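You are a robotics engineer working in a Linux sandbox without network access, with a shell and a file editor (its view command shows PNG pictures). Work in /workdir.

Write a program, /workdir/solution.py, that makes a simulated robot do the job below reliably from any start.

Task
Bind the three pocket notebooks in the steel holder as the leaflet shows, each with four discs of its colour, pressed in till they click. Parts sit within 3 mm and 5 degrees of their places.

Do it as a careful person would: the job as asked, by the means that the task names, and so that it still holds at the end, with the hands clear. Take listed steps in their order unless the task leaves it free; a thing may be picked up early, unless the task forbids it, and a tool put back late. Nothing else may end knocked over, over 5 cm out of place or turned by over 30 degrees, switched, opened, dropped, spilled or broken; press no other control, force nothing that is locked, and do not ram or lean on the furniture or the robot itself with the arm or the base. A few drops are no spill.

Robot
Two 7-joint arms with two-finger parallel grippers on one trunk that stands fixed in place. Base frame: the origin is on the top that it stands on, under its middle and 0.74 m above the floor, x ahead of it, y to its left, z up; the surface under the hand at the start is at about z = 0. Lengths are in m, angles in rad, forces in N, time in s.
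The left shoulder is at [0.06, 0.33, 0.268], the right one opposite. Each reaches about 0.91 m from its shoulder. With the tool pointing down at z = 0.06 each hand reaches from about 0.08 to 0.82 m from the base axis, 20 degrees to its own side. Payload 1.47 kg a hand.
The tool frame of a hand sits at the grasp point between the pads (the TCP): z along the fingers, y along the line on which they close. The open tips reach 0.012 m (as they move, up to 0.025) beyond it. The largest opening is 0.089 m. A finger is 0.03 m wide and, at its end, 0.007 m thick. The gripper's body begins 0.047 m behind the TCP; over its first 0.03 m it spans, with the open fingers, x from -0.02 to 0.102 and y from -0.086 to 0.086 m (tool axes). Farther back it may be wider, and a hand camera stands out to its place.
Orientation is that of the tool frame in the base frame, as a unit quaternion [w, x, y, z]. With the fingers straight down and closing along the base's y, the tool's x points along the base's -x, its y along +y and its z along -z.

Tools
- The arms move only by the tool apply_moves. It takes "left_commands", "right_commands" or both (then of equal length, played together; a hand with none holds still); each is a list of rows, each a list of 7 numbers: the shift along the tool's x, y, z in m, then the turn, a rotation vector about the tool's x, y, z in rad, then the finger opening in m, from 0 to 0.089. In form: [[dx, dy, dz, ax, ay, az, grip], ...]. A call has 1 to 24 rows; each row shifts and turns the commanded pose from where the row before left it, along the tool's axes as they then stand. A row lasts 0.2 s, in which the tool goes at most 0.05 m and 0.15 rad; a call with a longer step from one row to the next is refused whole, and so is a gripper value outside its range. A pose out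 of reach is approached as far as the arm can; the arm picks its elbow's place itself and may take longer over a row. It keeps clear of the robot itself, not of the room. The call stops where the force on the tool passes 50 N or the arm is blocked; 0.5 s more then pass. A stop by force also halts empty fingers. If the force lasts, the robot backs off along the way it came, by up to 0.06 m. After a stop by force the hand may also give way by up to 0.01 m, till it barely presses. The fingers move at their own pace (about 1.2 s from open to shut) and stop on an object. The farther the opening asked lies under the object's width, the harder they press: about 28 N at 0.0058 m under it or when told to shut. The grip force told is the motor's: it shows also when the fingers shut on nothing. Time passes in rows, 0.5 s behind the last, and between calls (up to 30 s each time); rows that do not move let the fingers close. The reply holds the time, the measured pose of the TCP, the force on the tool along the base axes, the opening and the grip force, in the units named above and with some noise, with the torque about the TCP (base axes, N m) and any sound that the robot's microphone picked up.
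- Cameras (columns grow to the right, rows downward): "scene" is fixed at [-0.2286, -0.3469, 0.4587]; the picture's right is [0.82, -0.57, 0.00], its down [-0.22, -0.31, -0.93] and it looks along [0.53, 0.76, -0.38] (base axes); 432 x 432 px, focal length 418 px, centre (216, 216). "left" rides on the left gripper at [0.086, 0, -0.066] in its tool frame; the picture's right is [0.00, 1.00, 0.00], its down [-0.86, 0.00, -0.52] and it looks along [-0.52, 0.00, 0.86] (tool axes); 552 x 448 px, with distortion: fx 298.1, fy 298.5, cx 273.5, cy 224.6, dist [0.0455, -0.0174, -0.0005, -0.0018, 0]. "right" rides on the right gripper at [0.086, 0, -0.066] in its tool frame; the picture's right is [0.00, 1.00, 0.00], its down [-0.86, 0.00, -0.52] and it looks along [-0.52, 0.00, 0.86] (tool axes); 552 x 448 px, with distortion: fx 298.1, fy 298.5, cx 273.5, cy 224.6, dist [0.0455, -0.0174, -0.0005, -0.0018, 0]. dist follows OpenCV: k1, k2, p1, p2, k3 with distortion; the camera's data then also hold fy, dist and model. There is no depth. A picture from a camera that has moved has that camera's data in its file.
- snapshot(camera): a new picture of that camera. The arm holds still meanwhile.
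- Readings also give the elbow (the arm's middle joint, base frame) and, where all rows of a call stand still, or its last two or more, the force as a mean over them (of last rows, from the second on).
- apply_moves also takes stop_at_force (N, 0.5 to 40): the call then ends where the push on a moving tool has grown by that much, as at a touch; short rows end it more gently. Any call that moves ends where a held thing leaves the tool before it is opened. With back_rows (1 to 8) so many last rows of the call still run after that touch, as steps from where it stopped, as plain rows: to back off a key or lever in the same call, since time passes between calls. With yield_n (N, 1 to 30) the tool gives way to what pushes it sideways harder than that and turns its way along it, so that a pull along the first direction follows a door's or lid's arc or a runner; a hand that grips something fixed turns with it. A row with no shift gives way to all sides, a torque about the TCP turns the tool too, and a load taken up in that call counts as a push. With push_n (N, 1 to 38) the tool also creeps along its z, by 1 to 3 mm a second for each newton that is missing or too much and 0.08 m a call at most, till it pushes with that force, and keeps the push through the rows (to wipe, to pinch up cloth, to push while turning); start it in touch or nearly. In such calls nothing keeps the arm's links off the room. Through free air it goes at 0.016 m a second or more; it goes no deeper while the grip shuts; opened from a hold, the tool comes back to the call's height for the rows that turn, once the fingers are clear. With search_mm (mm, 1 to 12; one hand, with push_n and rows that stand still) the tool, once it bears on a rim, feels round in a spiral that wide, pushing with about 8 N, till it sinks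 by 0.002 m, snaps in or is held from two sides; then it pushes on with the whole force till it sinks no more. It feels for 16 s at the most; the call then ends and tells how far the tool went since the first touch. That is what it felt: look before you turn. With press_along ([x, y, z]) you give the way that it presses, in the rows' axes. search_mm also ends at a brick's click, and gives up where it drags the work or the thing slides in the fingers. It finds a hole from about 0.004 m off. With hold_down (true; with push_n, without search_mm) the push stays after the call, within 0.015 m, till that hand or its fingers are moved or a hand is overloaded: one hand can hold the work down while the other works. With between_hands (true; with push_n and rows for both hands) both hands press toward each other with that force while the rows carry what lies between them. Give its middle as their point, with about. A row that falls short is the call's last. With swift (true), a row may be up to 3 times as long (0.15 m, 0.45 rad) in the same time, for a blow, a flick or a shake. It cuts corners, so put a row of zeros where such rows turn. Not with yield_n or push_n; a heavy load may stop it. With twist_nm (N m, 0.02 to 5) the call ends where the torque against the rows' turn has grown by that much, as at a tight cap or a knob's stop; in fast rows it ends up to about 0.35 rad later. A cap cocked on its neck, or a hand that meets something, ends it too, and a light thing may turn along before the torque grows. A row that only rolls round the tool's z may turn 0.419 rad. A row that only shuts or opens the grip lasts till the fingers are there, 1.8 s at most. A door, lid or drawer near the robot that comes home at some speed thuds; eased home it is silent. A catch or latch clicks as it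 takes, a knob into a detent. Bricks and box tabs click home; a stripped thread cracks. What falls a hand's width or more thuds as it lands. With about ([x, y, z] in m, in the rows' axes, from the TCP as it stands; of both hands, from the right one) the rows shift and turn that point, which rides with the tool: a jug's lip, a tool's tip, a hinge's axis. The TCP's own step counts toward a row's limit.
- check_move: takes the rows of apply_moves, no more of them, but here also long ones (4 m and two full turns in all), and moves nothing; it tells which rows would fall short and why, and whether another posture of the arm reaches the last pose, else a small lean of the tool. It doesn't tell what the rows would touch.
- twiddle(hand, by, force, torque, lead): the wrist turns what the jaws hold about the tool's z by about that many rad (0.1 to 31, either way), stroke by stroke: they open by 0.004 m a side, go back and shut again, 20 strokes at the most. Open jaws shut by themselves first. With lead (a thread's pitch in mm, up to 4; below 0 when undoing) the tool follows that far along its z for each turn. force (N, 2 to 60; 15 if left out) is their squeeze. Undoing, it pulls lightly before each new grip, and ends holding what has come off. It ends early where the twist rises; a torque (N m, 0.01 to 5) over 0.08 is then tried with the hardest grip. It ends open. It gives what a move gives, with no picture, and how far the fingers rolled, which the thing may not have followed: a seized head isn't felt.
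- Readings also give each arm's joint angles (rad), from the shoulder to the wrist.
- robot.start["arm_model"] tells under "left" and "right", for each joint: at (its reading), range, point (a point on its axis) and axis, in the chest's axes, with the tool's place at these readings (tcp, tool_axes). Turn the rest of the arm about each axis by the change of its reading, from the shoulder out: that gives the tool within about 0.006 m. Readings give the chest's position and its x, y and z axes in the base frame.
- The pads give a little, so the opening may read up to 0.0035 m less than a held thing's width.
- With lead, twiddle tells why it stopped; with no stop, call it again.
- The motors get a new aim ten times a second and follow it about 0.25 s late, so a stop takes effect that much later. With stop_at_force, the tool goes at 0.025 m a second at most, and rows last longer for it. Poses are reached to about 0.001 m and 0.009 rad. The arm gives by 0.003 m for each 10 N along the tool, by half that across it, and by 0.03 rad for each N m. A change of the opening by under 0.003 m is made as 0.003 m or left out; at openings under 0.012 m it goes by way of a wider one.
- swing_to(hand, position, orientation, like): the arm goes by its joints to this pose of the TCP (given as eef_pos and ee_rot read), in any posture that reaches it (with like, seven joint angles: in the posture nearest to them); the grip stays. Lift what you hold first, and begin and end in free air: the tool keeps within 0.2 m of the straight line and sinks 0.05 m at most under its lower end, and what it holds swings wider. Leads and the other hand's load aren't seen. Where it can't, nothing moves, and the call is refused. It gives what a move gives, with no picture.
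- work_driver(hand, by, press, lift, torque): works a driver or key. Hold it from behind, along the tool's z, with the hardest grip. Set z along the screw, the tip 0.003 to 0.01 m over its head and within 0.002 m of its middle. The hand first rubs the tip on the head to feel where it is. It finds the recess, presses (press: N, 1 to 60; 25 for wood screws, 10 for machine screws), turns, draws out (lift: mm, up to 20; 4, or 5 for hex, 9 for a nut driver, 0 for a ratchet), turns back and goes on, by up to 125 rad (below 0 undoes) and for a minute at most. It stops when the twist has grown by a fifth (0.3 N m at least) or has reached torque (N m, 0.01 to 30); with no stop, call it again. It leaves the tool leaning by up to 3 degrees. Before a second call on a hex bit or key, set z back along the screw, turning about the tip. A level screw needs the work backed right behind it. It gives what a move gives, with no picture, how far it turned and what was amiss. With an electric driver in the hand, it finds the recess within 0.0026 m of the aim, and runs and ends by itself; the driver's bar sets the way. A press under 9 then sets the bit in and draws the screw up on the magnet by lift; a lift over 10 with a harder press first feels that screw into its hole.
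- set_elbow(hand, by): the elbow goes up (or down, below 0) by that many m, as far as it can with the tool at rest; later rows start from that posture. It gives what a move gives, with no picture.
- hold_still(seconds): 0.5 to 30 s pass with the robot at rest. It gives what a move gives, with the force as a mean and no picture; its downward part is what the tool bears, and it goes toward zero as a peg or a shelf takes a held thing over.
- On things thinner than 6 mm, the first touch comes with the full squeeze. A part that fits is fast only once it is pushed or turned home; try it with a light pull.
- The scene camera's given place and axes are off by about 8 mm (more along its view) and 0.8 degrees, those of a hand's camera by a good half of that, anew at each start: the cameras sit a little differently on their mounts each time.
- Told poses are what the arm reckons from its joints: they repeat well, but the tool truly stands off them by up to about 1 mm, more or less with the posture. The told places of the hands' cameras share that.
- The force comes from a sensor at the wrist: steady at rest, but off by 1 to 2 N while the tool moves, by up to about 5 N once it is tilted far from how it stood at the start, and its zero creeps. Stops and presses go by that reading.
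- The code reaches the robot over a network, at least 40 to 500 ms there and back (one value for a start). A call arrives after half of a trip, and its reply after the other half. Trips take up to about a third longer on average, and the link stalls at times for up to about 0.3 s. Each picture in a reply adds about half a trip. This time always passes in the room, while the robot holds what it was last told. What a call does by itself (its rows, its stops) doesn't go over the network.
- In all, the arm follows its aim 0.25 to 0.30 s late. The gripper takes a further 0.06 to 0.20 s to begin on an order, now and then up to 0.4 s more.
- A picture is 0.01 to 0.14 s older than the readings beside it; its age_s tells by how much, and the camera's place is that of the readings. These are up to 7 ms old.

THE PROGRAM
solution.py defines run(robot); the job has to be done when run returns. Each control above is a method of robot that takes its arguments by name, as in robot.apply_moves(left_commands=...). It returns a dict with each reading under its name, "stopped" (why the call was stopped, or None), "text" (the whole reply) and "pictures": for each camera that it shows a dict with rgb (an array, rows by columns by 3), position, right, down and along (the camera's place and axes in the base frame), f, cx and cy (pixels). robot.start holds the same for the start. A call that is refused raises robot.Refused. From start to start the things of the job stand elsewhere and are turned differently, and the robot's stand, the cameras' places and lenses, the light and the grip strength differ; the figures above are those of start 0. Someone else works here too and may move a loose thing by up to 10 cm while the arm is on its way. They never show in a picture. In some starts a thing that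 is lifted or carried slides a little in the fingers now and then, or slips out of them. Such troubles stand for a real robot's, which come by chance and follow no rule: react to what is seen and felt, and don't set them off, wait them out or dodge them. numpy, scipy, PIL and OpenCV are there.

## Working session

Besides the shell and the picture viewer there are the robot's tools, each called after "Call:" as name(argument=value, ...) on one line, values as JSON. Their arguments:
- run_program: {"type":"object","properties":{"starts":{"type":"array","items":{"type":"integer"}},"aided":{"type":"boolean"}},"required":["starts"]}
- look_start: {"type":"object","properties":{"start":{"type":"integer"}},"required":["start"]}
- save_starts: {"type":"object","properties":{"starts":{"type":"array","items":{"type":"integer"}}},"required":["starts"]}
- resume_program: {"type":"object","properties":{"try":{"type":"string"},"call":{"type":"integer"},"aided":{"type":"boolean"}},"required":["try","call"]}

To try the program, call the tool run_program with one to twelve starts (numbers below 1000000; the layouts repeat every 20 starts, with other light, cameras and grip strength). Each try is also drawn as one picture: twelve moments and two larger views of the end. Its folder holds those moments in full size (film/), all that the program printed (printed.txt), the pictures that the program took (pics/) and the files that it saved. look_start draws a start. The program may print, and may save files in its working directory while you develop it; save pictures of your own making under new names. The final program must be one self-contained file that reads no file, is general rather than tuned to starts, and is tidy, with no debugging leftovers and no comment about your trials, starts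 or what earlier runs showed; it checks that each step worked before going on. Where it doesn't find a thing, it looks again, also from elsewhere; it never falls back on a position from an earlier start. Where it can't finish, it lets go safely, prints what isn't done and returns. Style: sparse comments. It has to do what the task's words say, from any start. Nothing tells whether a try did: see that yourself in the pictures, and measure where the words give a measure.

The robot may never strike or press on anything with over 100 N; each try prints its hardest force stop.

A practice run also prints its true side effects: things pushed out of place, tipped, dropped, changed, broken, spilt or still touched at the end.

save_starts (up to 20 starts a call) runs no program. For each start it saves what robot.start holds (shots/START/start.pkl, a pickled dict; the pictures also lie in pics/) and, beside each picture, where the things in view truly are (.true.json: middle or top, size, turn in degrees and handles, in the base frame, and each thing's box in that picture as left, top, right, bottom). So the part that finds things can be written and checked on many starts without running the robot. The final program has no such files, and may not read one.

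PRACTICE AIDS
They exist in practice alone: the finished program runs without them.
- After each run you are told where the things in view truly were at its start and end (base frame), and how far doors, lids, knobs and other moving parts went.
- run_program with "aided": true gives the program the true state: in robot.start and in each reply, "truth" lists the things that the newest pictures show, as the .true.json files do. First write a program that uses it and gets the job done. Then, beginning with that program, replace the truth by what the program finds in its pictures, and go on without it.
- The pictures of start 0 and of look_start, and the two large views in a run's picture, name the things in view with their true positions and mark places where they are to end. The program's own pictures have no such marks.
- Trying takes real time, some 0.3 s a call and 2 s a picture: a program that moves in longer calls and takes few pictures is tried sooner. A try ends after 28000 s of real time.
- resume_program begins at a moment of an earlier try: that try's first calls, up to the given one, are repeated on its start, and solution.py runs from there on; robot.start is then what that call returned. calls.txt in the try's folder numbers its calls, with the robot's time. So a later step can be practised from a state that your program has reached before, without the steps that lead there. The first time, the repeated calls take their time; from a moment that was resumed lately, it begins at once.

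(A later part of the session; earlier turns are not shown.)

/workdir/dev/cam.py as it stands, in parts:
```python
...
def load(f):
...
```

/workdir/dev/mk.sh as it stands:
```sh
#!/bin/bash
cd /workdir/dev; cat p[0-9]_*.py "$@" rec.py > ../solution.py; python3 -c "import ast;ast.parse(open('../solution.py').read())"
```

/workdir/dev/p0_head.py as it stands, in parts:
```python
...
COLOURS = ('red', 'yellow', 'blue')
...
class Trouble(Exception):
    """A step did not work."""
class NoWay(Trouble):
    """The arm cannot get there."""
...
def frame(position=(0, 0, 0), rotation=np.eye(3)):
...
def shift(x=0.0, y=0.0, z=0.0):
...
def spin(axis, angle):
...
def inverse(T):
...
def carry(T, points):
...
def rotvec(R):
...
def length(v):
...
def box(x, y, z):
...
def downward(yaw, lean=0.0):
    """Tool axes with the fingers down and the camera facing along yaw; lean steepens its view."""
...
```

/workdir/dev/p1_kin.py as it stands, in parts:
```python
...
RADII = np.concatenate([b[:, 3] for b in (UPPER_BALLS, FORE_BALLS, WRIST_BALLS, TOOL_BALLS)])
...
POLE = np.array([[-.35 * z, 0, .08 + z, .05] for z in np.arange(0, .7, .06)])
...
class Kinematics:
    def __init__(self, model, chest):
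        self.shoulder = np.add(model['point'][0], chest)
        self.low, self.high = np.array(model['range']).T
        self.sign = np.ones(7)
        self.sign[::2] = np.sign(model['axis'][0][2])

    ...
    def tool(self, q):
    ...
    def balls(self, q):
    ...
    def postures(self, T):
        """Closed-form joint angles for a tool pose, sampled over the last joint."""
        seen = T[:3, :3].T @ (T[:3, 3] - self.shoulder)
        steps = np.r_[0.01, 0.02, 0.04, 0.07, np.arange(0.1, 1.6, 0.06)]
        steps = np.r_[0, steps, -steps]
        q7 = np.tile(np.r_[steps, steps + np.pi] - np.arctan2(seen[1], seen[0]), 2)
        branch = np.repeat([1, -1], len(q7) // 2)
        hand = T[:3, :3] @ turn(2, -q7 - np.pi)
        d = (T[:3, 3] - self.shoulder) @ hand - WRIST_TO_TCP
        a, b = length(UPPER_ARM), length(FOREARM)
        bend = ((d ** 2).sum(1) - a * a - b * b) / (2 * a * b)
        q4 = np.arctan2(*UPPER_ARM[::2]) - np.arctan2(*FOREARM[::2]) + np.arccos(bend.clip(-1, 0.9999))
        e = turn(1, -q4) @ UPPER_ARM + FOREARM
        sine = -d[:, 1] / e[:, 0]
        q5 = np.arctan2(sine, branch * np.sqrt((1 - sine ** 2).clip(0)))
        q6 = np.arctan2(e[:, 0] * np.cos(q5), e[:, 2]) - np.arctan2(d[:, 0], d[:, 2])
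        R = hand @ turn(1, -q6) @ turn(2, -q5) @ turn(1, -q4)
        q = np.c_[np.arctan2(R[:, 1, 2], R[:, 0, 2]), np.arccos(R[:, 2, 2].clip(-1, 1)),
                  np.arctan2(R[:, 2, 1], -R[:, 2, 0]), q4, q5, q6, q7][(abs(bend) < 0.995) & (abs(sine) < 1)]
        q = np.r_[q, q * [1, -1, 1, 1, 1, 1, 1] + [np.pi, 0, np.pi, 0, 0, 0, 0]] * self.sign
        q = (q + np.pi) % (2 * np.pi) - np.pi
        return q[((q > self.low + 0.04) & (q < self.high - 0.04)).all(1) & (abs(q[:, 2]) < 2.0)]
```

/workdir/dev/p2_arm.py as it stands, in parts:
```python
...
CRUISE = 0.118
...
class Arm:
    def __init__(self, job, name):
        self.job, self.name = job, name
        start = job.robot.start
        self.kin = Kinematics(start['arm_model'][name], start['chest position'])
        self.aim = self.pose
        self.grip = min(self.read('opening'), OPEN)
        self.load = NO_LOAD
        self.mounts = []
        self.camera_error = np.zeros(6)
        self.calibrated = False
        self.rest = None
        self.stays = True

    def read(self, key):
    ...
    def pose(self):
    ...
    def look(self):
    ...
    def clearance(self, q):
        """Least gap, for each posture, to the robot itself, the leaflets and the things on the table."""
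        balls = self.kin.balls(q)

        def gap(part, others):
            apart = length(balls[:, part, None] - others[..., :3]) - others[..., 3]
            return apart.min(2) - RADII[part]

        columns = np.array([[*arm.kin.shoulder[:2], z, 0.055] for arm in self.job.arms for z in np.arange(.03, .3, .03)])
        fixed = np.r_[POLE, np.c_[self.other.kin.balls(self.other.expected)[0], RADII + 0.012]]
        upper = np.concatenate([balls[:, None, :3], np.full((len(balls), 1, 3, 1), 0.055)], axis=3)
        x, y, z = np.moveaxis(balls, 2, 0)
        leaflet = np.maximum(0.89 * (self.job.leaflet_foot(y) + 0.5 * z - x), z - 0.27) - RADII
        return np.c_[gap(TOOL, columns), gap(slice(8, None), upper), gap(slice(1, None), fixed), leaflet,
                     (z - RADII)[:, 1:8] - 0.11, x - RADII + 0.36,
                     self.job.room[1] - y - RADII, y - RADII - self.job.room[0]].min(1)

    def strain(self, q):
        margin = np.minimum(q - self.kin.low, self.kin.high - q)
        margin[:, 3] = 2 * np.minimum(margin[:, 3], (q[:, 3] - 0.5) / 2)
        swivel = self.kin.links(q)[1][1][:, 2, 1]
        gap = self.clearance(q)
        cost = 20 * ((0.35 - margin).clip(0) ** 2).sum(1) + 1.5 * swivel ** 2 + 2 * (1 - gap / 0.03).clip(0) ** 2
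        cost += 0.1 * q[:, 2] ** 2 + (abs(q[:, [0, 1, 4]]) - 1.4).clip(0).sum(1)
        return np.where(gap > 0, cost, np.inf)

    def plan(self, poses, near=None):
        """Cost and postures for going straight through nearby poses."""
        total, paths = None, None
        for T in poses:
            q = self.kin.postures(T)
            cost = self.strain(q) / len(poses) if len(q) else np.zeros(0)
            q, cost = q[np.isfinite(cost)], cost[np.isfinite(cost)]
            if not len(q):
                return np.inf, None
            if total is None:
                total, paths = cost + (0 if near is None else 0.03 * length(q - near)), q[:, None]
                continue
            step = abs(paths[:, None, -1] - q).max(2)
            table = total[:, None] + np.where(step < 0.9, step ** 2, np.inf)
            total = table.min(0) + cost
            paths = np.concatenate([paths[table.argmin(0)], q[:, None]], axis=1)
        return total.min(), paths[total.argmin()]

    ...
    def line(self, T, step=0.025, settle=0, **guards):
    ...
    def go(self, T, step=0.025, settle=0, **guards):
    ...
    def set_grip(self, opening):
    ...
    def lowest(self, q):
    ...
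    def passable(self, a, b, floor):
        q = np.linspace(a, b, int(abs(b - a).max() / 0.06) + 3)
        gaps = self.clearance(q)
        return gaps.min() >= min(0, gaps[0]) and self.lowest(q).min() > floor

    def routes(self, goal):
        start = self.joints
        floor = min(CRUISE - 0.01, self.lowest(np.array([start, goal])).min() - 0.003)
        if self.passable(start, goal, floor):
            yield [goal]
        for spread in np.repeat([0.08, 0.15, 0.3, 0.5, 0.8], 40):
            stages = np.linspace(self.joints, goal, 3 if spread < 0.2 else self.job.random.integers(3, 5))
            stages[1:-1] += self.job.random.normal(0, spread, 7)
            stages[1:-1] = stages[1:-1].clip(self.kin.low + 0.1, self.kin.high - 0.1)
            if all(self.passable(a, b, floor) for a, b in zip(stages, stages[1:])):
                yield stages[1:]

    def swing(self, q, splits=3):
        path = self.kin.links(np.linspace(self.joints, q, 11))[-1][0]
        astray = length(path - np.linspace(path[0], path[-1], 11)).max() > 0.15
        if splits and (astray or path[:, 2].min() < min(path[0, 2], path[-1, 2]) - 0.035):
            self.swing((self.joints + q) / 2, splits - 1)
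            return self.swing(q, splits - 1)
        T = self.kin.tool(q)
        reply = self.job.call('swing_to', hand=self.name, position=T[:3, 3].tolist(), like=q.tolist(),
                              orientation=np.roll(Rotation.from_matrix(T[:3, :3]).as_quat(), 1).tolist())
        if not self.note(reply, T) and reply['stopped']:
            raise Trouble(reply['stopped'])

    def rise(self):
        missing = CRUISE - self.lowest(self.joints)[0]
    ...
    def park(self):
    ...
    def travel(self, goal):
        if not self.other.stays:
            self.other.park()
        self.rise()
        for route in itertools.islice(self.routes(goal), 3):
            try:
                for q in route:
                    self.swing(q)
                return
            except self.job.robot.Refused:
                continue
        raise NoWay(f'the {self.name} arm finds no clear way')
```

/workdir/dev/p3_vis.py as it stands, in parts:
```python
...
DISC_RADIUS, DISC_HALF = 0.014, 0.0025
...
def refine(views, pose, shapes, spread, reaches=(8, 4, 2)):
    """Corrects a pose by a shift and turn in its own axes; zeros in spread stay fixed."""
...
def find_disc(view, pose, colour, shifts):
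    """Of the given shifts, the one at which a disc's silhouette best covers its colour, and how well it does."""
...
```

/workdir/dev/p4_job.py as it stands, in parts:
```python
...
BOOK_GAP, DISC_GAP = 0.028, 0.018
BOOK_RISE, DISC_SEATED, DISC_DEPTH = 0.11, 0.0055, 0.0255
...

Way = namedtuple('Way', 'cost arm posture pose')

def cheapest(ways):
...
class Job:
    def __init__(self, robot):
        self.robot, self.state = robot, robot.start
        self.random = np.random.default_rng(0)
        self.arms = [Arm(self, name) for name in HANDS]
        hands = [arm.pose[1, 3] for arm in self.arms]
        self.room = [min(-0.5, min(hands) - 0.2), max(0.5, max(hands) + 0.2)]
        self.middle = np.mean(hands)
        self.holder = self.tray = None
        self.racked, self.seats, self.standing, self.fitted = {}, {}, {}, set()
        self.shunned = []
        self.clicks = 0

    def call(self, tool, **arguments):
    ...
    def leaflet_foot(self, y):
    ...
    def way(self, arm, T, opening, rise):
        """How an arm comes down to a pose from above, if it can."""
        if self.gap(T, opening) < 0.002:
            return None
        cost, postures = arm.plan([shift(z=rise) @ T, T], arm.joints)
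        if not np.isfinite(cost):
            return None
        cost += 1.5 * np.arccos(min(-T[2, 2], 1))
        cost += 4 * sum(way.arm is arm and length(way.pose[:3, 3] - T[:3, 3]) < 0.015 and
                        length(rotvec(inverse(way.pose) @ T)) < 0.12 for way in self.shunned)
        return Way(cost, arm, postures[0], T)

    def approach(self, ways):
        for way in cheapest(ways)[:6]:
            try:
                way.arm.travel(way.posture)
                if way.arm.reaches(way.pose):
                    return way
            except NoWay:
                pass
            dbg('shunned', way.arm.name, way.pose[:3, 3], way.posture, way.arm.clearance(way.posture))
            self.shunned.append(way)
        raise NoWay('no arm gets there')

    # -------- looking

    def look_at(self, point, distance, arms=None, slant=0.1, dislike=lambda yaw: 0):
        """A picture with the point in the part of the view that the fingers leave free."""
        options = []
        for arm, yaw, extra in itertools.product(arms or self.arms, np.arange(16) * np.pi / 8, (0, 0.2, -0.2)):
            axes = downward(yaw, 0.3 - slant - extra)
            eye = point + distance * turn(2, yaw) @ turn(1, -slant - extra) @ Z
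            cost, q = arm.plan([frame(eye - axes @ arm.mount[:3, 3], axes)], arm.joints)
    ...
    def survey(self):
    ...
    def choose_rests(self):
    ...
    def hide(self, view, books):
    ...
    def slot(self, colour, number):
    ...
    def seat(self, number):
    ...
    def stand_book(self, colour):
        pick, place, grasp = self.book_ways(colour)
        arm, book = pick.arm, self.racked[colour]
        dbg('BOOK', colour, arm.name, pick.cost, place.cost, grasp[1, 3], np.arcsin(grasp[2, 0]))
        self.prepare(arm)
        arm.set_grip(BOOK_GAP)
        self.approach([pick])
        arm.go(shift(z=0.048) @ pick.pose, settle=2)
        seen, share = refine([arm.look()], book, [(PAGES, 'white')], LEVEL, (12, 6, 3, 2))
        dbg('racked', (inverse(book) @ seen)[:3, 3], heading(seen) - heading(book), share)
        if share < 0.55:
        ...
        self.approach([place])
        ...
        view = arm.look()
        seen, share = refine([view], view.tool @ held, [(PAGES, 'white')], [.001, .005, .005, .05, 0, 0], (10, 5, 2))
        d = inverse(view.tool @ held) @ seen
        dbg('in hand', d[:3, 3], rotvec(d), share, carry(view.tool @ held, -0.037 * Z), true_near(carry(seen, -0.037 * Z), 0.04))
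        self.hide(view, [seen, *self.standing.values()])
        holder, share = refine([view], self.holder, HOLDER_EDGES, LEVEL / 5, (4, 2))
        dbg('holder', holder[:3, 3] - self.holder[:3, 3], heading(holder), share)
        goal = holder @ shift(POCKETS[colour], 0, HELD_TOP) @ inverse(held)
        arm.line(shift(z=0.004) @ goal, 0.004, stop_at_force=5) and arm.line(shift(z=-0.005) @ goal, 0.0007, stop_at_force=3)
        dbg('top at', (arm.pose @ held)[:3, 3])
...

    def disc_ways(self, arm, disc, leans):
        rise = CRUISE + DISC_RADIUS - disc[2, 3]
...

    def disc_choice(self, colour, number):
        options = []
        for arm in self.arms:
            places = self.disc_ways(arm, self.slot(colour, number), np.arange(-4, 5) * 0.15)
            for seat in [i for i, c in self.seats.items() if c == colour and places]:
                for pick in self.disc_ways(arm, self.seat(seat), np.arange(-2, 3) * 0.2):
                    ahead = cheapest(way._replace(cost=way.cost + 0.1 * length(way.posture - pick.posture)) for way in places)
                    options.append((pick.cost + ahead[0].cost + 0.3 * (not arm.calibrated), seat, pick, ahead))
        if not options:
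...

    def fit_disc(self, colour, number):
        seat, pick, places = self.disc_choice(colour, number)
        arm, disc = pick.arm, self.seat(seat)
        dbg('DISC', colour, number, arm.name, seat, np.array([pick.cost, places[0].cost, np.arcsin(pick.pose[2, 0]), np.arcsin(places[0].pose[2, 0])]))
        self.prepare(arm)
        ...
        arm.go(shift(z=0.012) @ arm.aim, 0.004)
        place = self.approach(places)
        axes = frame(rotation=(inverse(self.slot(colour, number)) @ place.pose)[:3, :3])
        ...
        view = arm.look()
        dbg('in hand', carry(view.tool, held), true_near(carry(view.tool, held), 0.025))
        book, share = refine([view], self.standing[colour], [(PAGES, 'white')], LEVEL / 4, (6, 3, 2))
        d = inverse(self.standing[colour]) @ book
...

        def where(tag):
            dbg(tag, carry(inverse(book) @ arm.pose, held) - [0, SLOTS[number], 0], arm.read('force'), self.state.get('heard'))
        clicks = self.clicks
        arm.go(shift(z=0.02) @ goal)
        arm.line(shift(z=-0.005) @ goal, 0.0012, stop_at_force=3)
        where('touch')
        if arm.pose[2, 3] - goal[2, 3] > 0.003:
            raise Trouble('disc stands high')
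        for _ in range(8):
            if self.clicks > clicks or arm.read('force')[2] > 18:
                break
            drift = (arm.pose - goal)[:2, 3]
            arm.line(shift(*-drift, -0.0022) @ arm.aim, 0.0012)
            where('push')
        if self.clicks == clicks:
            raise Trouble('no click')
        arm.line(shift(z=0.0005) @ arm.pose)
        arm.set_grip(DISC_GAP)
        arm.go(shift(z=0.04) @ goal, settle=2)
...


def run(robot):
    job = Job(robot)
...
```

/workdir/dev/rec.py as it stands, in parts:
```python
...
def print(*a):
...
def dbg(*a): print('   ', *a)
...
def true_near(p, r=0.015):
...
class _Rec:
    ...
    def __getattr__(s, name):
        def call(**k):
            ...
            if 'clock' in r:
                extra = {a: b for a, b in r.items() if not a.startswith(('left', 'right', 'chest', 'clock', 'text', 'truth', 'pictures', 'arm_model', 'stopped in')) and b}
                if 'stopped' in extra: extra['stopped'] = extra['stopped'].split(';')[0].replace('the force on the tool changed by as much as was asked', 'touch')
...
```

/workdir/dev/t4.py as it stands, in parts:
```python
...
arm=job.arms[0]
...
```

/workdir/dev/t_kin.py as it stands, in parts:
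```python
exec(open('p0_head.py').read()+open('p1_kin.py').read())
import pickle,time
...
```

```bash
cd /workdir/dev; cat >> t4.py <<'E'
print('---')
def info(q):
    q=np.array(q); b=arm.kin.balls(q)[0]; g=(length(b[:,None]-POLE[:,:3])-POLE[:,3]).min(1)-RADII
    return q.round(1),'fold %.2f'%(q[3]+q[5]*np.cos(q[4])),'elbow',b[3].round(2),'pole',int(g.argmin()),'%.3f'%g.min()
for q in bad:
    if arm.clearance(q)[0]>.004: print('bad',*info(q),abs(ok-q).max(1).min().round(2))
o17=[r['left_joint angles'] for n,k,r in log if isinstance(r,dict) and 'clock' in r and n=='swing_to']
for q in sorted(o17,key=lambda q:info(q)[-1])[:8]: print('ok',*info(q))
for q in sorted([q for q in o17 if abs(q[4])>2],key=lambda q:info(q)[1])[-8:]: print('okfold',*info(q))
E
python3 t4.py | sed -n '/---/,$p'
```

```text
---
bad [-1.2 -0.9  0.8  2.7 -2.7 -1.1  0.6] fold 3.62 elbow [0.01 0.14 0.49] pole 3 0.051 0.31
bad [-1.  -0.8  1.   3.   0.7  0.9 -1.1] fold 3.69 elbow [-0.01  0.15  0.49] pole 3 0.046 0.39
bad [-1.  -0.7  0.4  2.8 -2.5 -1.   1.3] fold 3.65 elbow [-0.    0.2   0.53] pole 3 0.096 0.32
bad [-1.3 -1.   0.7  2.8 -2.4 -1.  -0.5] fold 3.52 elbow [0.04 0.11 0.47] pole 3 0.050 0.52
bad [-1.6 -1.4  0.9  2.7  0.8  2.   2.6] fold 3.99 elbow [0.1  0.04 0.33] pole 3 0.036 0.24
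bad [-1.5 -0.6  1.   2.8 -2.5 -0.9  2.8] fold 3.51 elbow [0.1  0.19 0.53] pole 3 0.155 0.42
bad [-1.1 -0.6  0.8  2.7 -2.7 -1.   2.4] fold 3.59 elbow [0.04 0.2  0.53] pole 3 0.123 0.18
bad [-1.1 -0.9  0.6  2.7 -2.6 -1.  -0.1] fold 3.56 elbow [-0.01  0.14  0.49] pole 3 0.039 0.44
bad [ 0.1 -0.8  0.6  2.8 -2.7 -1.1  0.7] fold 3.73 elbow [-0.11  0.32  0.51] pole 12 0.102 0.32
ok [-0.8 -0.9  1.2  2.7 -0.3  0.7  2.6] fold 3.38 elbow [-0.06  0.13  0.46] pole 3 0.002
ok [-0.8 -0.9  0.9  2.9  0.6  1.1  1.6] fold 3.82 elbow [-0.07  0.15  0.47] pole 3 0.015
ok [-0.7 -1.   0.6  2.9  0.5  1.2  1.3] fold 3.97 elbow [-0.1   0.17  0.46] pole 3 0.019
ok [-1.6 -1.7  0.9  2.7  0.9  2.2  2.7] fold 3.95 elbow [0.11 0.04 0.26] pole 3 0.021
ok [-0.8 -0.9  0.8  2.8 -0.7  0.2  0.9] fold 2.95 elbow [-0.05  0.15  0.48] pole 3 0.023
ok [-0.8 -1.   0.4  2.8  0.3  1.4  0. ] fold 4.19 elbow [-0.08  0.17  0.47] pole 3 0.024
ok [-1.  -0.8  1.3  2.7  0.3  1.5  2.3] fold 4.10 elbow [-0.01  0.13  0.47] pole 3 0.027
ok [-1.1 -0.9  1.4  2.7  0.3  1.5  2.3] fold 4.11 elbow [0.01 0.11 0.47] pole 3 0.029
okfold [ 1.4 -0.1 -1.1  2.5  2.9 -1.  -0.1] fold 3.47 elbow [0.1  0.35 0.56] pole 0 0.197
okfold [-0.9 -0.5  0.7  2.5 -2.9 -1.   1.5] fold 3.48 elbow [0.02 0.21 0.54] pole 3 0.122
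okfold [-1.  -0.6  0.8  2.6 -2.7 -1.   1. ] fold 3.50 elbow [0.03 0.21 0.54] pole 3 0.123
okfold [-0.6 -0.4  0.2  2.7 -2.8 -0.9  1.5] fold 3.51 elbow [0.01 0.28 0.56] pole 3 0.174
okfold [ 1.3 -0.3 -0.5  2.8  2.5 -0.9  2.6] fold 3.53 elbow [0.08 0.37 0.56] pole 0 0.197
okfold [-1.2 -0.7  0.8  2.6 -2.7 -1.  -2. ] fold 3.58 elbow [0.04 0.16 0.51] pole 3 0.093
okfold [-1.8 -0.5  1.3  2.4 -2.8 -1.3  2.6] fold 3.62 elbow [0.13 0.21 0.53] pole 1 0.188
okfold [-1.7 -1.   1.   2.6 -2.5 -1.3  1.5] fold 3.67 elbow [0.14 0.11 0.45] pole 3 0.126
```

```bash
cd /workdir; grep -hE "^    (DISC|touch|push|after)" runs/011_start0/trace.txt | cut -c1-100 | head -52; grep -hE "^    push.*snap" runs/011_start{17,9}/trace.txt | cut -c1-100;  grep -hE "^    (seat)" runs/011_start{0,17}/trace.txt | cut -c1-130; grep -hE "^    (book )" runs/011_start{0,17,9}/trace.txt | cut -c1-80;
```

```text
    DISC red 0 left 5 [ 0.2041  0.9002 -0.     -0.45  ]
    touch [0.0003 0.0001 0.0052] [-0.1, -0.3, 1.2] None
    push [0.0002 0.0005 0.0049] [-0.2, -0.3, 4.9] None
    push [0.0004 0.0002 0.005 ] [-1.0, 2.5, 11.5] snap
    after [-0.0003  0.0004  0.    ] 0.6285721 [('bind', [0.172, 0.286, 0.088], -90.0, 31)]
    DISC red 1 left 0 [ 0.2032  0.9025 -0.     -0.45  ]
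    touch [0.0007 0.0004 0.0048] [-0.1, 0.0, 1.5] None
    push [0.     0.0001 0.0045] [0.3, 0.1, 5.2] None
    push [ 0.0005 -0.0001  0.0045] [-0.4, 0.7, 11.3] snap
    after [-0.0022 -0.0002  0.    ] 0.70811486 [('bind', [0.172, 0.312, 0.088], -90.0, 32)]
    DISC red 2 left 10 [ 0.2579  0.9391 -0.     -0.45  ]
    touch [-0.0001 -0.0001  0.0055] [-0.1, -0.1, 1.0] None
    push [0.0006 0.0004 0.005 ] [-0.4, -0.8, 5.5] None
    push [0.001  0.0003 0.0049] [-0.6, 2.6, 11.1] snap
    after [-0.0018 -0.0001  0.    ] 0.7544279 [('bind', [0.172, 0.337, 0.088], 89.0, 20)]
    DISC red 3 left 3 [ 0.5698  0.9044 -0.     -0.45  ]
    touch [0.0004 0.0004 0.0051] [-0.2, -0.2, 0.9] None
    push [0.0003 0.0001 0.0049] [-0.2, 1.8, 6.1] snap
    after [-0.002  -0.0001  0.    ] 0.69818157 [('bind', [0.172, 0.362, 0.088], -90.0, 31)]
    DISC yellow 0 left 4 [ 0.2489  0.4559 -0.     -0.15  ]
    touch [0.0008 0.0001 0.0055] [-0.2, 0.0, 1.2] None
    push [ 0.0005 -0.      0.0053] [0.0, 0.3, 4.5] None
    push [ 0.0008 -0.0001  0.0051] [-0.1, 0.2, 8.6] None
    push [ 0.0014 -0.0001  0.0051] [-0.6, -1.1, 12.8] snap
    after [-0.0007  0.0002  0.    ] 0.56695503 [('bind', [0.237, 0.287, 0.088], -90.0, 14)]
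    DISC yellow 1 left 1 [ 0.2356  0.4939 -0.     -0.15  ]
    touch [0.0012 0.0005 0.0058] [-0.3, 0.1, 1.1] None
    push [ 0.0003 -0.0002  0.0054] [0.3, 0.2, 4.2] None
    push [ 0.0007 -0.0002  0.0052] [-0.1, 0.9, 8.8] None
    push [ 0.0015 -0.0003  0.0052] [-0.7, 0.1, 13.4] snap
    after [-0.0004  0.      0.    ] 0.5500683 [('bind', [0.237, 0.312, 0.088], -90.0, 14)]
    DISC yellow 2 left 11 [ 0.2952  0.5408 -0.     -0.15  ]
    touch [0.001  0.0005 0.0057] [-0.1, 0.0, 0.6] None
    push [ 0.0004 -0.0003  0.0052] [0.1, 0.0, 4.0] None
    push [ 0.0011 -0.0004  0.0055] [-0.6, -1.0, 8.5] snap
    after [-0.0009 -0.0003  0.    ] 0.62379277 [('bind', [0.237, 0.337, 0.088], 90.0, 2)]
    DISC yellow 3 left 7 [ 0.3787  0.4641 -0.     -0.15  ]
    touch [0.0011 0.0003 0.0056] [-0.4, 0.0, 1.1] None
    push [0.0003 0.0002 0.0051] [0.2, 0.0, 4.1] None
    push [0.0009 0.0002 0.0049] [-0.1, -0.2, 8.7] None
    push [0.0013 0.0002 0.0049] [-0.5, 0.4, 13.1] snap
    after [-0.0005 -0.      0.    ] 0.62263477 [('bind', [0.237, 0.362, 0.088], -90.0, 14)]
    DISC blue 0 left 6 [ 0.2756  0.3473 -0.     -0.    ]
    touch [0.0008 0.     0.0058] [-0.3, -0.1, 0.9] None
    push [-0.0001  0.0002  0.0053] [0.3, 0.2, 4.2] None
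    push [0.0013 0.0001 0.0052] [-1.2, 0.9, 9.2] snap
    after [0.     0.0006 0.    ] 0.6048819 [('bind', [0.302, 0.287, 0.088], -90.0, 5)]
    DISC blue 1 left 9 [ 0.2591  0.3761 -0.     -0.    ]
    touch [0.0008 0.0003 0.0055] [-0.1, -0.1, 0.4] None
    push [0.0001 0.0002 0.0054] [0.1, 0.0, 3.4] None
    push [ 0.0011 -0.0001  0.0052] [-1.5, 1.1, 8.7] snap
    after [ 0.0004 -0.0004  0.    ] 0.60522795 [('bind', [0.302, 0.312, 0.088], -90.0, 5)]
    push [0.0002 0.001  0.005 ] [0.6, -1.9, 12.2] snap
    push [0.0006 0.0007 0.0051] [-0.5, -1.9, 12.7] snap
    push [0.0006 0.0009 0.0049] [-0.5, -0.9, 15.7] snap
    push [0.0003 0.0009 0.0052] [0.6, -1.3, 14.6] snap
    push [0.0011 0.0007 0.0053] [-0.4, -1.2, 12.1] snap
    push [0.0011 0.0006 0.0051] [-0.8, -3.5, 12.6] snap
    push [0.0011 0.0007 0.0051] [0.1, -3.4, 12.5] snap
    push [0.0003 0.0012 0.0052] [0.3, -1.1, 14.1] snap
    push [0.0011 0.0007 0.0054] [-0.1, 0.0, 14.2] snap
    push [0.0008 0.0004 0.0052] [0.2, -4.4, 15.1] snap
    push [0.0008 0.0003 0.006 ] [-1.1, -2.6, 11.4] snap
    push [0.0008 0.0005 0.0048] [-1.0, -4.1, 14.7] snap
    push [0.0012 0.0003 0.0045] [0.6, 0.3, 14.8] snap
    push [0.0017 0.     0.0055] [-0.5, -0.2, 13.0] snap
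    push [0.0014 0.0002 0.005 ] [-0.1, -0.8, 13.3] snap
    seat [ 0.0012 -0.0005  0.    ] 0.9482541 [0.2636 0.0872 0.026 ] [('bind', [0.263, 0.087, 0.026], -64.0, 6)]
    seat [ 0.0014 -0.0003  0.    ] 0.95884055 [0.2243 0.0264 0.026 ] [('bind', [0.224, 0.026, 0.026], -64.0, 6)]
    seat [ 0.0005 -0.0004  0.    ] 0.9149365 [0.3025 0.1482 0.026 ] [('bind', [0.302, 0.148, 0.026], -64.0, 6)]
    seat [ 0.0016 -0.0003  0.    ] 0.9806382 [0.1752 0.1292 0.026 ] [('bind', [0.174, 0.129, 0.026], -64.0, 6)]
    seat [ 0.001  -0.0002  0.    ] 0.949206 [0.2798 0.0531 0.026 ] [('bind', [0.279, 0.053, 0.026], -64.0, 6)]
    seat [ 0.0012 -0.0004  0.    ] 0.93192434 [0.2078 0.0605 0.026 ] [('bind', [0.207, 0.06, 0.026], -64.0, 6)]
    seat [-0.0002 -0.0003  0.    ] 0.8103743 [0.2853 0.1822 0.026 ] [('bind', [0.286, 0.182, 0.026], -64.0, 6)]
    seat [ 0.0012 -0.0001  0.    ] 0.9182677 [0.2306 0.1561 0.026 ] [('bind', [0.23, 0.156, 0.026], -64.0, 6)]
    seat [ 0.001 -0.     0.   ] 0.94431686 [0.2469 0.1218 0.026 ] [('bind', [0.247, 0.121, 0.026], -64.0, 6)]
    seat [ 0.001  -0.0002  0.    ] 0.9469723 [0.3192 0.1143 0.026 ] [('bind', [0.319, 0.114, 0.026], -64.0, 6)]
    seat [0.0009 0.0002 0.    ] 0.93597335 [0.1908 0.0952 0.026 ] [('bind', [0.191, 0.095, 0.026], -64.0, 6)]
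    seat [ 0.0006 -0.      0.    ] 0.94400907 [0.3353 0.08   0.026 ] [('bind', [0.335, 0.08, 0.026], -64.0, 6)]
    seat [-0.0006 -0.0007  0.    ] 0.95483327 [ 0.2906 -0.2362  0.026 ] [('bind', [0.291, -0.237, 0.026], -78.0, 6)]
    seat [-0.0005 -0.0008  0.    ] 0.94797224 [ 0.2381 -0.2865  0.026 ] [('bind', [0.239, -0.287, 0.026], -78.0, 6)]
    seat [-0.0019 -0.001   0.    ] 0.96714 [ 0.1602 -0.2257  0.026 ] [('bind', [0.162, -0.226, 0.026], -78.0, 6)]
    seat [-0.0008 -0.0011  0.    ] 0.94596833 [ 0.1854 -0.3371  0.026 ] [('bind', [0.186, -0.337, 0.026], -78.0, 6)]
    seat [-0.0007 -0.0004  0.    ] 0.9428852 [ 0.2825 -0.1988  0.026 ] [('bind', [0.283, -0.199, 0.026], -78.0, 6)]
    seat [-0.0017 -0.0006  0.    ] 0.9129746 [ 0.221  -0.2122  0.026 ] [('bind', [0.222, -0.213, 0.026], -78.0, 6)]
    seat [-0.0004 -0.0008  0.    ] 0.9310244 [ 0.2462 -0.3236  0.026 ] [('bind', [0.247, -0.324, 0.026], -78.0, 6)]
    seat [-0.001  -0.0007  0.    ] 0.88479173 [ 0.177  -0.2995  0.026 ] [('bind', [0.178, -0.3, 0.026], -78.0, 6)]
    seat [-0.0007 -0.      0.    ] 0.988256 [ 0.2984 -0.2727  0.026 ] [('bind', [0.299, -0.273, 0.026], -78.0, 6)]
    seat [-0.0004 -0.0001  0.    ] 0.9967961 [ 0.3067 -0.3099  0.026 ] [('bind', [0.307, -0.311, 0.026], -78.0, 6)]
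    seat [-0.0003  0.0003  0.    ] 0.96907014 [ 0.2301 -0.2482  0.026 ] [('bind', [0.23, -0.249, 0.026], -77.0, 6)]
    seat [-0.002  -0.0006  0.    ] 0.9764335 [ 0.168  -0.2625  0.026 ] [('bind', [0.17, -0.263, 0.026], -78.0, 6)]
    book [ 0.0008 -0.0007  0.    ] [ 0.      0.     -0.0022] 0.9142857142857143
    book [ 0.0003 -0.0003  0.    ] [ 0.      0.     -0.0036] 0.8285714285714286
    book [-0.0005 -0.0004  0.    ] [ 0.      0.     -0.0069] 0.7285714285714285
    book [-0.     -0.0007  0.    ] [ 0.      0.     -0.0072] 0.6714285714285714
    book [ 0.0008 -0.0003  0.    ] [ 0.      0.     -0.0009] 0.9571428571428572
    book [-0.0002 -0.0004  0.    ] [ 0.      0.     -0.0012] 0.8285714285714286
    book [-0.0001 -0.0002  0.    ] [0.     0.     0.0028] 0.7428571428571429
    book [-0.0003 -0.0005  0.    ] [0.     0.     0.0052] 0.6
    book [0.0004 0.0003 0.    ] [0.     0.     0.0011] 0.9714285714285714
    book [0.0003 0.0005 0.    ] [ 0.      0.     -0.0003] 0.9
    book [ 0.0005 -0.0005  0.    ] [ 0.     0.    -0.001] 0.7285714285714285
    book [-0.0005 -0.0002  0.    ] [ 0.      0.     -0.0009] 0.6571428571428571
    book [-0.0008 -0.0011  0.    ] [0.     0.     0.0093] 0.9
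    book [-0.0009  0.0001  0.    ] [0.     0.     0.0021] 0.8428571428571429
    book [-0.0011 -0.0005  0.    ] [0.     0.     0.0002] 0.7571428571428571
    book [-0.0009 -0.0009  0.    ] [0.     0.     0.0027] 0.7142857142857143
    book [-0.0007 -0.0001  0.    ] [ 0.      0.     -0.0004] 0.8285714285714286
    book [-0.001   0.0006  0.    ] [0.     0.     0.0021] 0.8857142857142857
    book [-0.0012  0.0003  0.    ] [0.     0.     0.0037] 0.7142857142857143
    book [-0.0011 -0.0004  0.    ] [0.     0.     0.0041] 0.6142857142857143
    book [-0.  0.  0.] [0.     0.     0.0008] 0.8428571428571429
    book [0.0008 0.0006 0.    ] [ 0.      0.     -0.0004] 0.8428571428571429
    book [0.0005 0.0007 0.    ] [ 0.      0.     -0.0033] 0.7285714285714285
    book [0.0007 0.0006 0.    ] [ 0.      0.     -0.0021] 0.6428571428571429
    book [-0.0002 -0.0003  0.    ] [ 0.  0. -0.] 0.8857142857142857
    book [-0.0004 -0.0004  0.    ] [ 0.     0.    -0.002] 0.8142857142857143
    book [-0.0002 -0.0006  0.    ] [ 0.      0.     -0.0001] 0.7
```

```bash
cd /workdir/dev; python3 - <<'E'
s=open('p2_arm.py').read()
s=s.replace("""                     (z - RADII)[:, 1:8] - 0.11, x - RADII + 0.36,
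                     self.job.room[1] - y - RADII, y - RADII - self.job.room[0]].min(1)""","""                     (z - RADII)[:, 1:8] - 0.11, x - RADII + 0.36, self.job.leaflet_foot(y) + 0.28 - x - RADII,
                     self.job.room[1] - y - RADII, y - RADII - self.job.room[0],
                     0.12 * (3.7 - np.atleast_2d(q) @ [0, 0, 0, 1, 0, -1, 0])].min(1)""")
s=s.replace("""        return np.where(gap > 0, cost, np.inf)""","""        cost += sum(6 * (1 - abs(q - refused).max(1) / 0.6).clip(0) for refused in self.shunned)
        return np.where(gap > 0, cost, np.inf)""")
s=s.replace("        self.mounts = []\n","        self.mounts, self.shunned = [], []\n")
s=s.replace("return gaps.min() >= min(0, gaps[0]) and","return gaps.min() >= min(0.01, gaps[0] - 0.002, gaps[-1] - 0.002) and")
a=s.index("    def routes("); b=s.index("    def swing(")
s=s[:a]+'''    def route(self, goal, direct):
        start, random = self.joints, self.job.random
        floor = min(CRUISE - 0.01, self.lowest(np.array([start, goal])).min() - 0.003)
        if direct and self.passable(start, goal, floor):
            return [goal]
        for spread in np.repeat([0.08, 0.15, 0.25, 0.4, 0.5], 60):
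            stages = np.linspace(start, goal, random.integers(3, 6))
            stages[1:-1] += random.normal(0, spread, 7)
            stages[1:-1] = stages[1:-1].clip(self.kin.low + 0.1, self.kin.high - 0.1)
            if all(self.passable(a, b, floor) for a, b in zip(stages, stages[1:])):
                return stages[1:]
        raise NoWay(f'the {self.name} arm finds no clear way')

'''+s[b:]
s=s.replace('''            self.swing((self.joints + q) / 2, splits - 1)
            return self.swing(q, splits - 1)''','''            return self.swing((self.joints + q) / 2, splits - 1) and self.swing(q, splits - 1)''')
s=s.replace('''            raise Trouble(reply['stopped'])
''','''            raise Trouble(reply['stopped'])
        return abs(self.joints - q).max() < 0.3
''')
a=s.index("        for route in itertools.islice")
s=s[:a]+'''        for attempt in range(3):
            try:
                all(self.swing(q) for q in self.route(goal, direct=not attempt))
            except self.job.robot.Refused:
                continue
            if abs(self.aim - self.kin.tool(goal)).max() < 0.01:
                return
        raise NoWay(f'the {self.name} arm is refused its way')


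'''
open('p2_arm.py','w').write(s)

s=open('p1_kin.py').read()
s=s.replace("        self.sign = np.ones(7)\n","        self.low[2], self.high[2] = -1.8, 1.8\n        self.sign = np.ones(7)\n").replace(".all(1) & (abs(q[:, 2]) < 2.0)]",".all(1)]")
open('p1_kin.py','w').write(s)

s=open('p4_job.py').read()
s=s.replace("        self.shunned = []\n","")
a=s.index("        cost += 1.5 * np.arccos"); b=s.index("    def approach")
s=s[:a]+"        return Way(cost + 1.5 * np.arccos(min(-T[2, 2], 1)), arm, postures[0], T)\n\n"+s[b:]
s=s.replace("self.shunned.append(way)","way.arm.shunned.append(way.posture)")
s=s.replace('''    # -------- looking''','''    def push_down(self, arm, goal, force, step, steer=0.0):
        """Goes down through the goal till it clicks or pushes with that force; gives the height over the goal."""
        zero, clicks = arm.read('force')[2], self.clicks
        arm.line(shift(z=-0.002) @ goal, step, stop_at_force=3)
        for _ in range(20):
            if self.clicks > clicks or arm.read('force')[2] - zero > force or arm.pose[2, 3] < goal[2, 3] - 0.007:
                break
            arm.line(shift(*steer * (goal - arm.pose)[:2, 3], -0.0022) @ arm.aim, 0.0012)
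        return arm.pose[2, 3] - goal[2, 3]

    # -------- looking''')
s=s.replace('''        self.hide(view, [seen, *self.standing.values()])
''','''        if share > 0.5 and (length(d[:3, 3]) > 0.002 or length(rotvec(d)) > 0.04):
            held = inverse(view.tool) @ seen
            print('slid', colour, (d[:3, 3] * 1e3).round(1), rotvec(d)[0].round(3))
        self.hide(view, [seen, *self.standing.values()])
''')
s=s.replace("[.001, .005, .005, .05, 0, 0], (10, 5, 2))","[.001, .005, .005, .1, 0, 0], (16, 10, 5, 2))")
a=s.index("        arm.line(shift(z=0.004) @ goal, 0.004"); b=s.index("        arm.set_grip(BOOK_GAP)\n        arm.go(shift(z=0.048) @ goal")
s=s[:a]+'''        for x, y in BOOK_TRIES:
            arm.go(shift(x, y, 0.04) @ goal, settle=1)
            height = self.push_down(arm, shift(x, y) @ goal, 4, 0.002)
            dbg('top at', height)
            if height < 0.008:
                break
            print('book high', colour, height)
            arm.line(shift(z=0.006) @ arm.pose)
        else:
            raise Trouble(f'the {colour} notebook does not enter its pocket')
        arm.line(shift(z=0.0005) @ arm.pose)
'''+s[b:]
a=s.index("        dbg('in hand', carry(view.tool, held)"); b=s.index("        book, share = refine([view], self.standing")
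s=s[:a]+'''        hanging = view.tool @ frame(held) @ inverse(axes)
        seen, score = find_disc(view, hanging, colour, box([0], [0], np.linspace(-0.012, 0.004, 49)))
        dbg('in hand', (seen - hanging)[2, 3].round(4), score, hanging[:3, 3], true_near(hanging[:3, 3], 0.025))
        if (seen - hanging)[2, 3] < -0.002:
            print('disc slid', colour, number, (seen - hanging)[2, 3].round(4))
'''+s[b:]
a=s.index("        def where(tag):"); b=s.index("        arm.line(shift(z=0.0005) @ arm.pose)\n        arm.set_grip(DISC_GAP)")
s=s[:a]+'''        clicks = self.clicks
        for x, y in DISC_TRIES:
            arm.go(shift(x, y, 0.02) @ goal)
            height = self.push_down(arm, shift(x, y) @ goal, 17, 0.0012, steer=1.0)
            dbg('pushed', height, arm.read('force'))
            if self.clicks > clicks:
                break
            print('no click', colour, number, height)
            arm.line(shift(x, y, 0.02) @ goal)
        else:
            raise Trouble('no click')
'''+s[b:]
s=s.replace("Way = namedtuple","""BOOK_TRIES = 0.001 * np.array([(0, 0), (0, 4), (0, -4), (3, 0), (-3, 0), (0, 8), (0, -8)])
DISC_TRIES = 0.001 * np.array([(0, 0), (0, 1.5), (0, -1.5), (3, 0), (-3, 0), (6, 0), (-6, 0), (0, 3), (0, -3)])

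Way = namedtuple""")
a=s.index("def run(robot):")
s=s[:a]+'''def persist(step, *arguments):
    for _ in range(4):
        try:
            return step(*arguments)
        except NoWay as e:
            print('again', e)
            if any(len(arm.load) for arm in step.__self__.arms):
                break
    raise Trouble('gave up')


def run(robot):
    job = Job(robot)
    try:
        job.survey()
        for colour in COLOURS:
            persist(job.stand_book, colour)
        for colour in COLOURS:
            for number in range(4):
                persist(job.fit_disc, colour, number)
        for arm in job.arms:
            arm.park()
        print('done')
    except Trouble as trouble:
        print('TROUBLE', trouble, len(job.standing), len(job.fitted))
        job.call('hold_still', seconds=3)
        for arm in job.arms:
            arm.look()

'''
s=s.replace("np.arange(-2, 3) * 0.2)","np.arange(-2, 3) * 0.2)")
open('p4_job.py','w').write(s)
r=open('rec.py').read().replace("'arm_model', 'stopped in'","'arm_model', 'stopped in', 'head'")
open('rec.py','w').write(r)
E
./mk.sh; python3 t3.py | cut -c1-200; cat > t5.py <<'E'
from off import *
class R: start=pickle.load(open(f'../shots/9/start.pkl','rb'))
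job=Job(R); job.holder=shift(.287,.375); job.room=[-.52,.9]; job.choose_rests()
job.tray=shift(.192,.163)@spin(2,np.radians(19)); job.seats={3:'red'}
for arm in job.arms:
    for w in job.disc_ways(arm,job.seat(3),np.arange(-4,5)*.15)[:5]: print(arm.name,round(w.cost,2),np.arcsin(w.pose[2,0]).round(2),w.posture.round(1),arm.clearance(w.posture))
E
python3 t5.py
```

```text
0 ['r l 1.6 2.9 lean 0.90', 'y l 1.0 1.1 lean 0.50', 'b l 0.4 0.7 lean -0.00', 'l 0.9 -0.45', 'l 0.9 -0.45', 'l 1.0 -0.45', 'l 1.0 -0.45'] 2.7
9 ['r l 0.7 1.7 lean 0.25', 'y l 0.2 0.4 lean -0.00', 'b l 0.3 0.6 lean -0.00', 'l 0.7 -0.30', 'l 0.7 -0.15', 'l 0.6 -0.15', 'l 0.6 -0.15'] 2.8
12 ['r l 1.9 1.4 lean 0.75', 'y l 0.3 0.4 lean -0.00', 'b l 1.5 1.0 lean -0.25', 'l 0.5 -0.15', 'l 0.6 -0.15', 'l 0.7 -0.15', 'l 0.7 -0.30'] 3.7
17 ['r r 0.2 0.3 lean -0.00', 'y r 0.2 0.2 lean -0.00', 'b r 0.2 0.6 lean -0.00', 'l 0.3 -0.00', 'l 0.3 -0.00', 'l 0.3 -0.00', 'l 0.3 -0.00'] 3.3
18 ['r l 1.1 0.7 lean 0.25', 'y r 0.2 0.2 lean -0.00', 'b l 1.4 1.4 lean 0.50', 'l 0.1 -0.00', 'l 0.1 -0.00', 'l 0.1 -0.00', 'l 0.2 -0.00'] 3.9
19 ['r l 1.1 1.3 lean 0.50', 'y l 0.3 0.5 lean -0.00', 'b l 1.1 1.5 lean 0.50', 'l 0.6 -0.15', 'l 0.7 -0.30', 'l 0.7 -0.30', 'l 0.7 -0.15'] 3.0
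7 ['r l 0.2 0.9 lean -0.00', 'y l 0.7 0.3 lean -0.00', 'b l 0.2 0.6 lean -0.00', 'r 0.2 -0.00', 'r 0.3 -0.00', 'r 0.4 -0.00', 'l 0.5 -0.00'] 3.3
1 ['r l 0.2 0.7 lean -0.00', 'y l 0.2 0.3 lean -0.00', 'b l 0.2 0.6 lean -0.00', 'r 0.4 -0.00', 'l 0.4 -0.00', 'l 0.4 -0.00', 'l 0.3 -0.00'] 2.7
left 3.51 0.45 [ 0.  -1.1  0.4  3.   0.6  1.7 -2.7] [0.0122]
left 3.93 0.3 [ 0.8 -0.4 -0.1  2.7 -2.9 -1.   0.8] [0.0012]
left 3.94 0.15 [ 0.7 -0.5  0.1  2.7 -2.9 -1.   1. ] [0.]
left 3.97 -0.0 [ 0.7 -0.6  0.3  2.7 -2.9 -0.9  1.2] [0.0008]
left 3.99 -0.3 [ 0.8 -0.4 -0.1  2.7 -2.9 -1.  -2.3] [0.0012]
```

```bash
cd /workdir/dev; python3 - <<'E'
s=open('p4_job.py').read()
a=s.index("    def disc_ways("); b=s.index("    def disc_choice")
s=s[:a]+'''    def disc_ways(self, arm, disc, held=None):
        rise = CRUISE + DISC_RADIUS - disc[2, 3]
        grasps = [frame(rotation=downward(yaw, lean)) @ (shift(0.013 * lean, 0, -DISC_DEPTH) if held is None else frame(-held))
                  for yaw in (0, np.pi) for lean in np.arange(-4, 6) * 0.15]
        return cheapest(self.way(arm, disc @ grasp, DISC_GAP, rise) for grasp in grasps)

'''+s[b:]
s=s.replace("self.slot(colour, number), np.arange(-4, 5) * 0.15)","self.slot(colour, number), DISC_DEPTH * Z)").replace("self.seat(seat), np.arange(-2, 3) * 0.2)","self.seat(seat))")
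s=s.replace('''                    ahead = cheapest(way._replace(cost=way.cost + 0.1 * length(way.posture - pick.posture)) for way in places)
                    options.append((pick.cost + ahead[0].cost + 0.3 * (not arm.calibrated), seat, pick, ahead))''','''                    ahead = min(way.cost + 0.1 * length(way.posture - pick.posture) for way in places)
                    options.append((pick.cost + ahead + 0.3 * (not arm.calibrated), seat, pick))''')
s=s.replace("seat, pick, places = self.disc_choice","seat, pick = self.disc_choice").replace("np.array([pick.cost, places[0].cost, np.arcsin(pick.pose[2, 0]), np.arcsin(places[0].pose[2, 0])])","pick.cost, np.arcsin(pick.pose[2, 0])")
s=s.replace("place = self.approach(places)","place = self.approach(self.disc_ways(arm, self.slot(colour, number), held))")
open('p4_job.py','w').write(s)
s=open('p2_arm.py').read()
s=s.replace("0.03 * length(q - near)","0.06 * length(q - near)")
open('p2_arm.py','w').write(s)
E
./mk.sh; sed -i 's/,np.arange(-4,5)\*.15)/)/' t5.py; python3 t5.py
```

```text
left 2.23 0.75 [ 0.6 -0.7 -0.3  2.9  0.3  1.5 -2.5] [0.015]
left 2.29 -0.6 [ 0.2 -0.9  0.2  2.9  0.5  1.6  0.5] [0.0127]
left 2.58 0.6 [ 0.5 -0.9 -0.1  3.   0.4  1.5 -2.5] [0.0127]
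left 3.01 0.75 [ 1.7 -0.8  0.4  3.  -0.3  1.5  2.3] [0.0093]
left 3.27 -0.45 [-0.2 -1.3  0.6  2.9  0.7  1.9  0.3] [0.0107]
```

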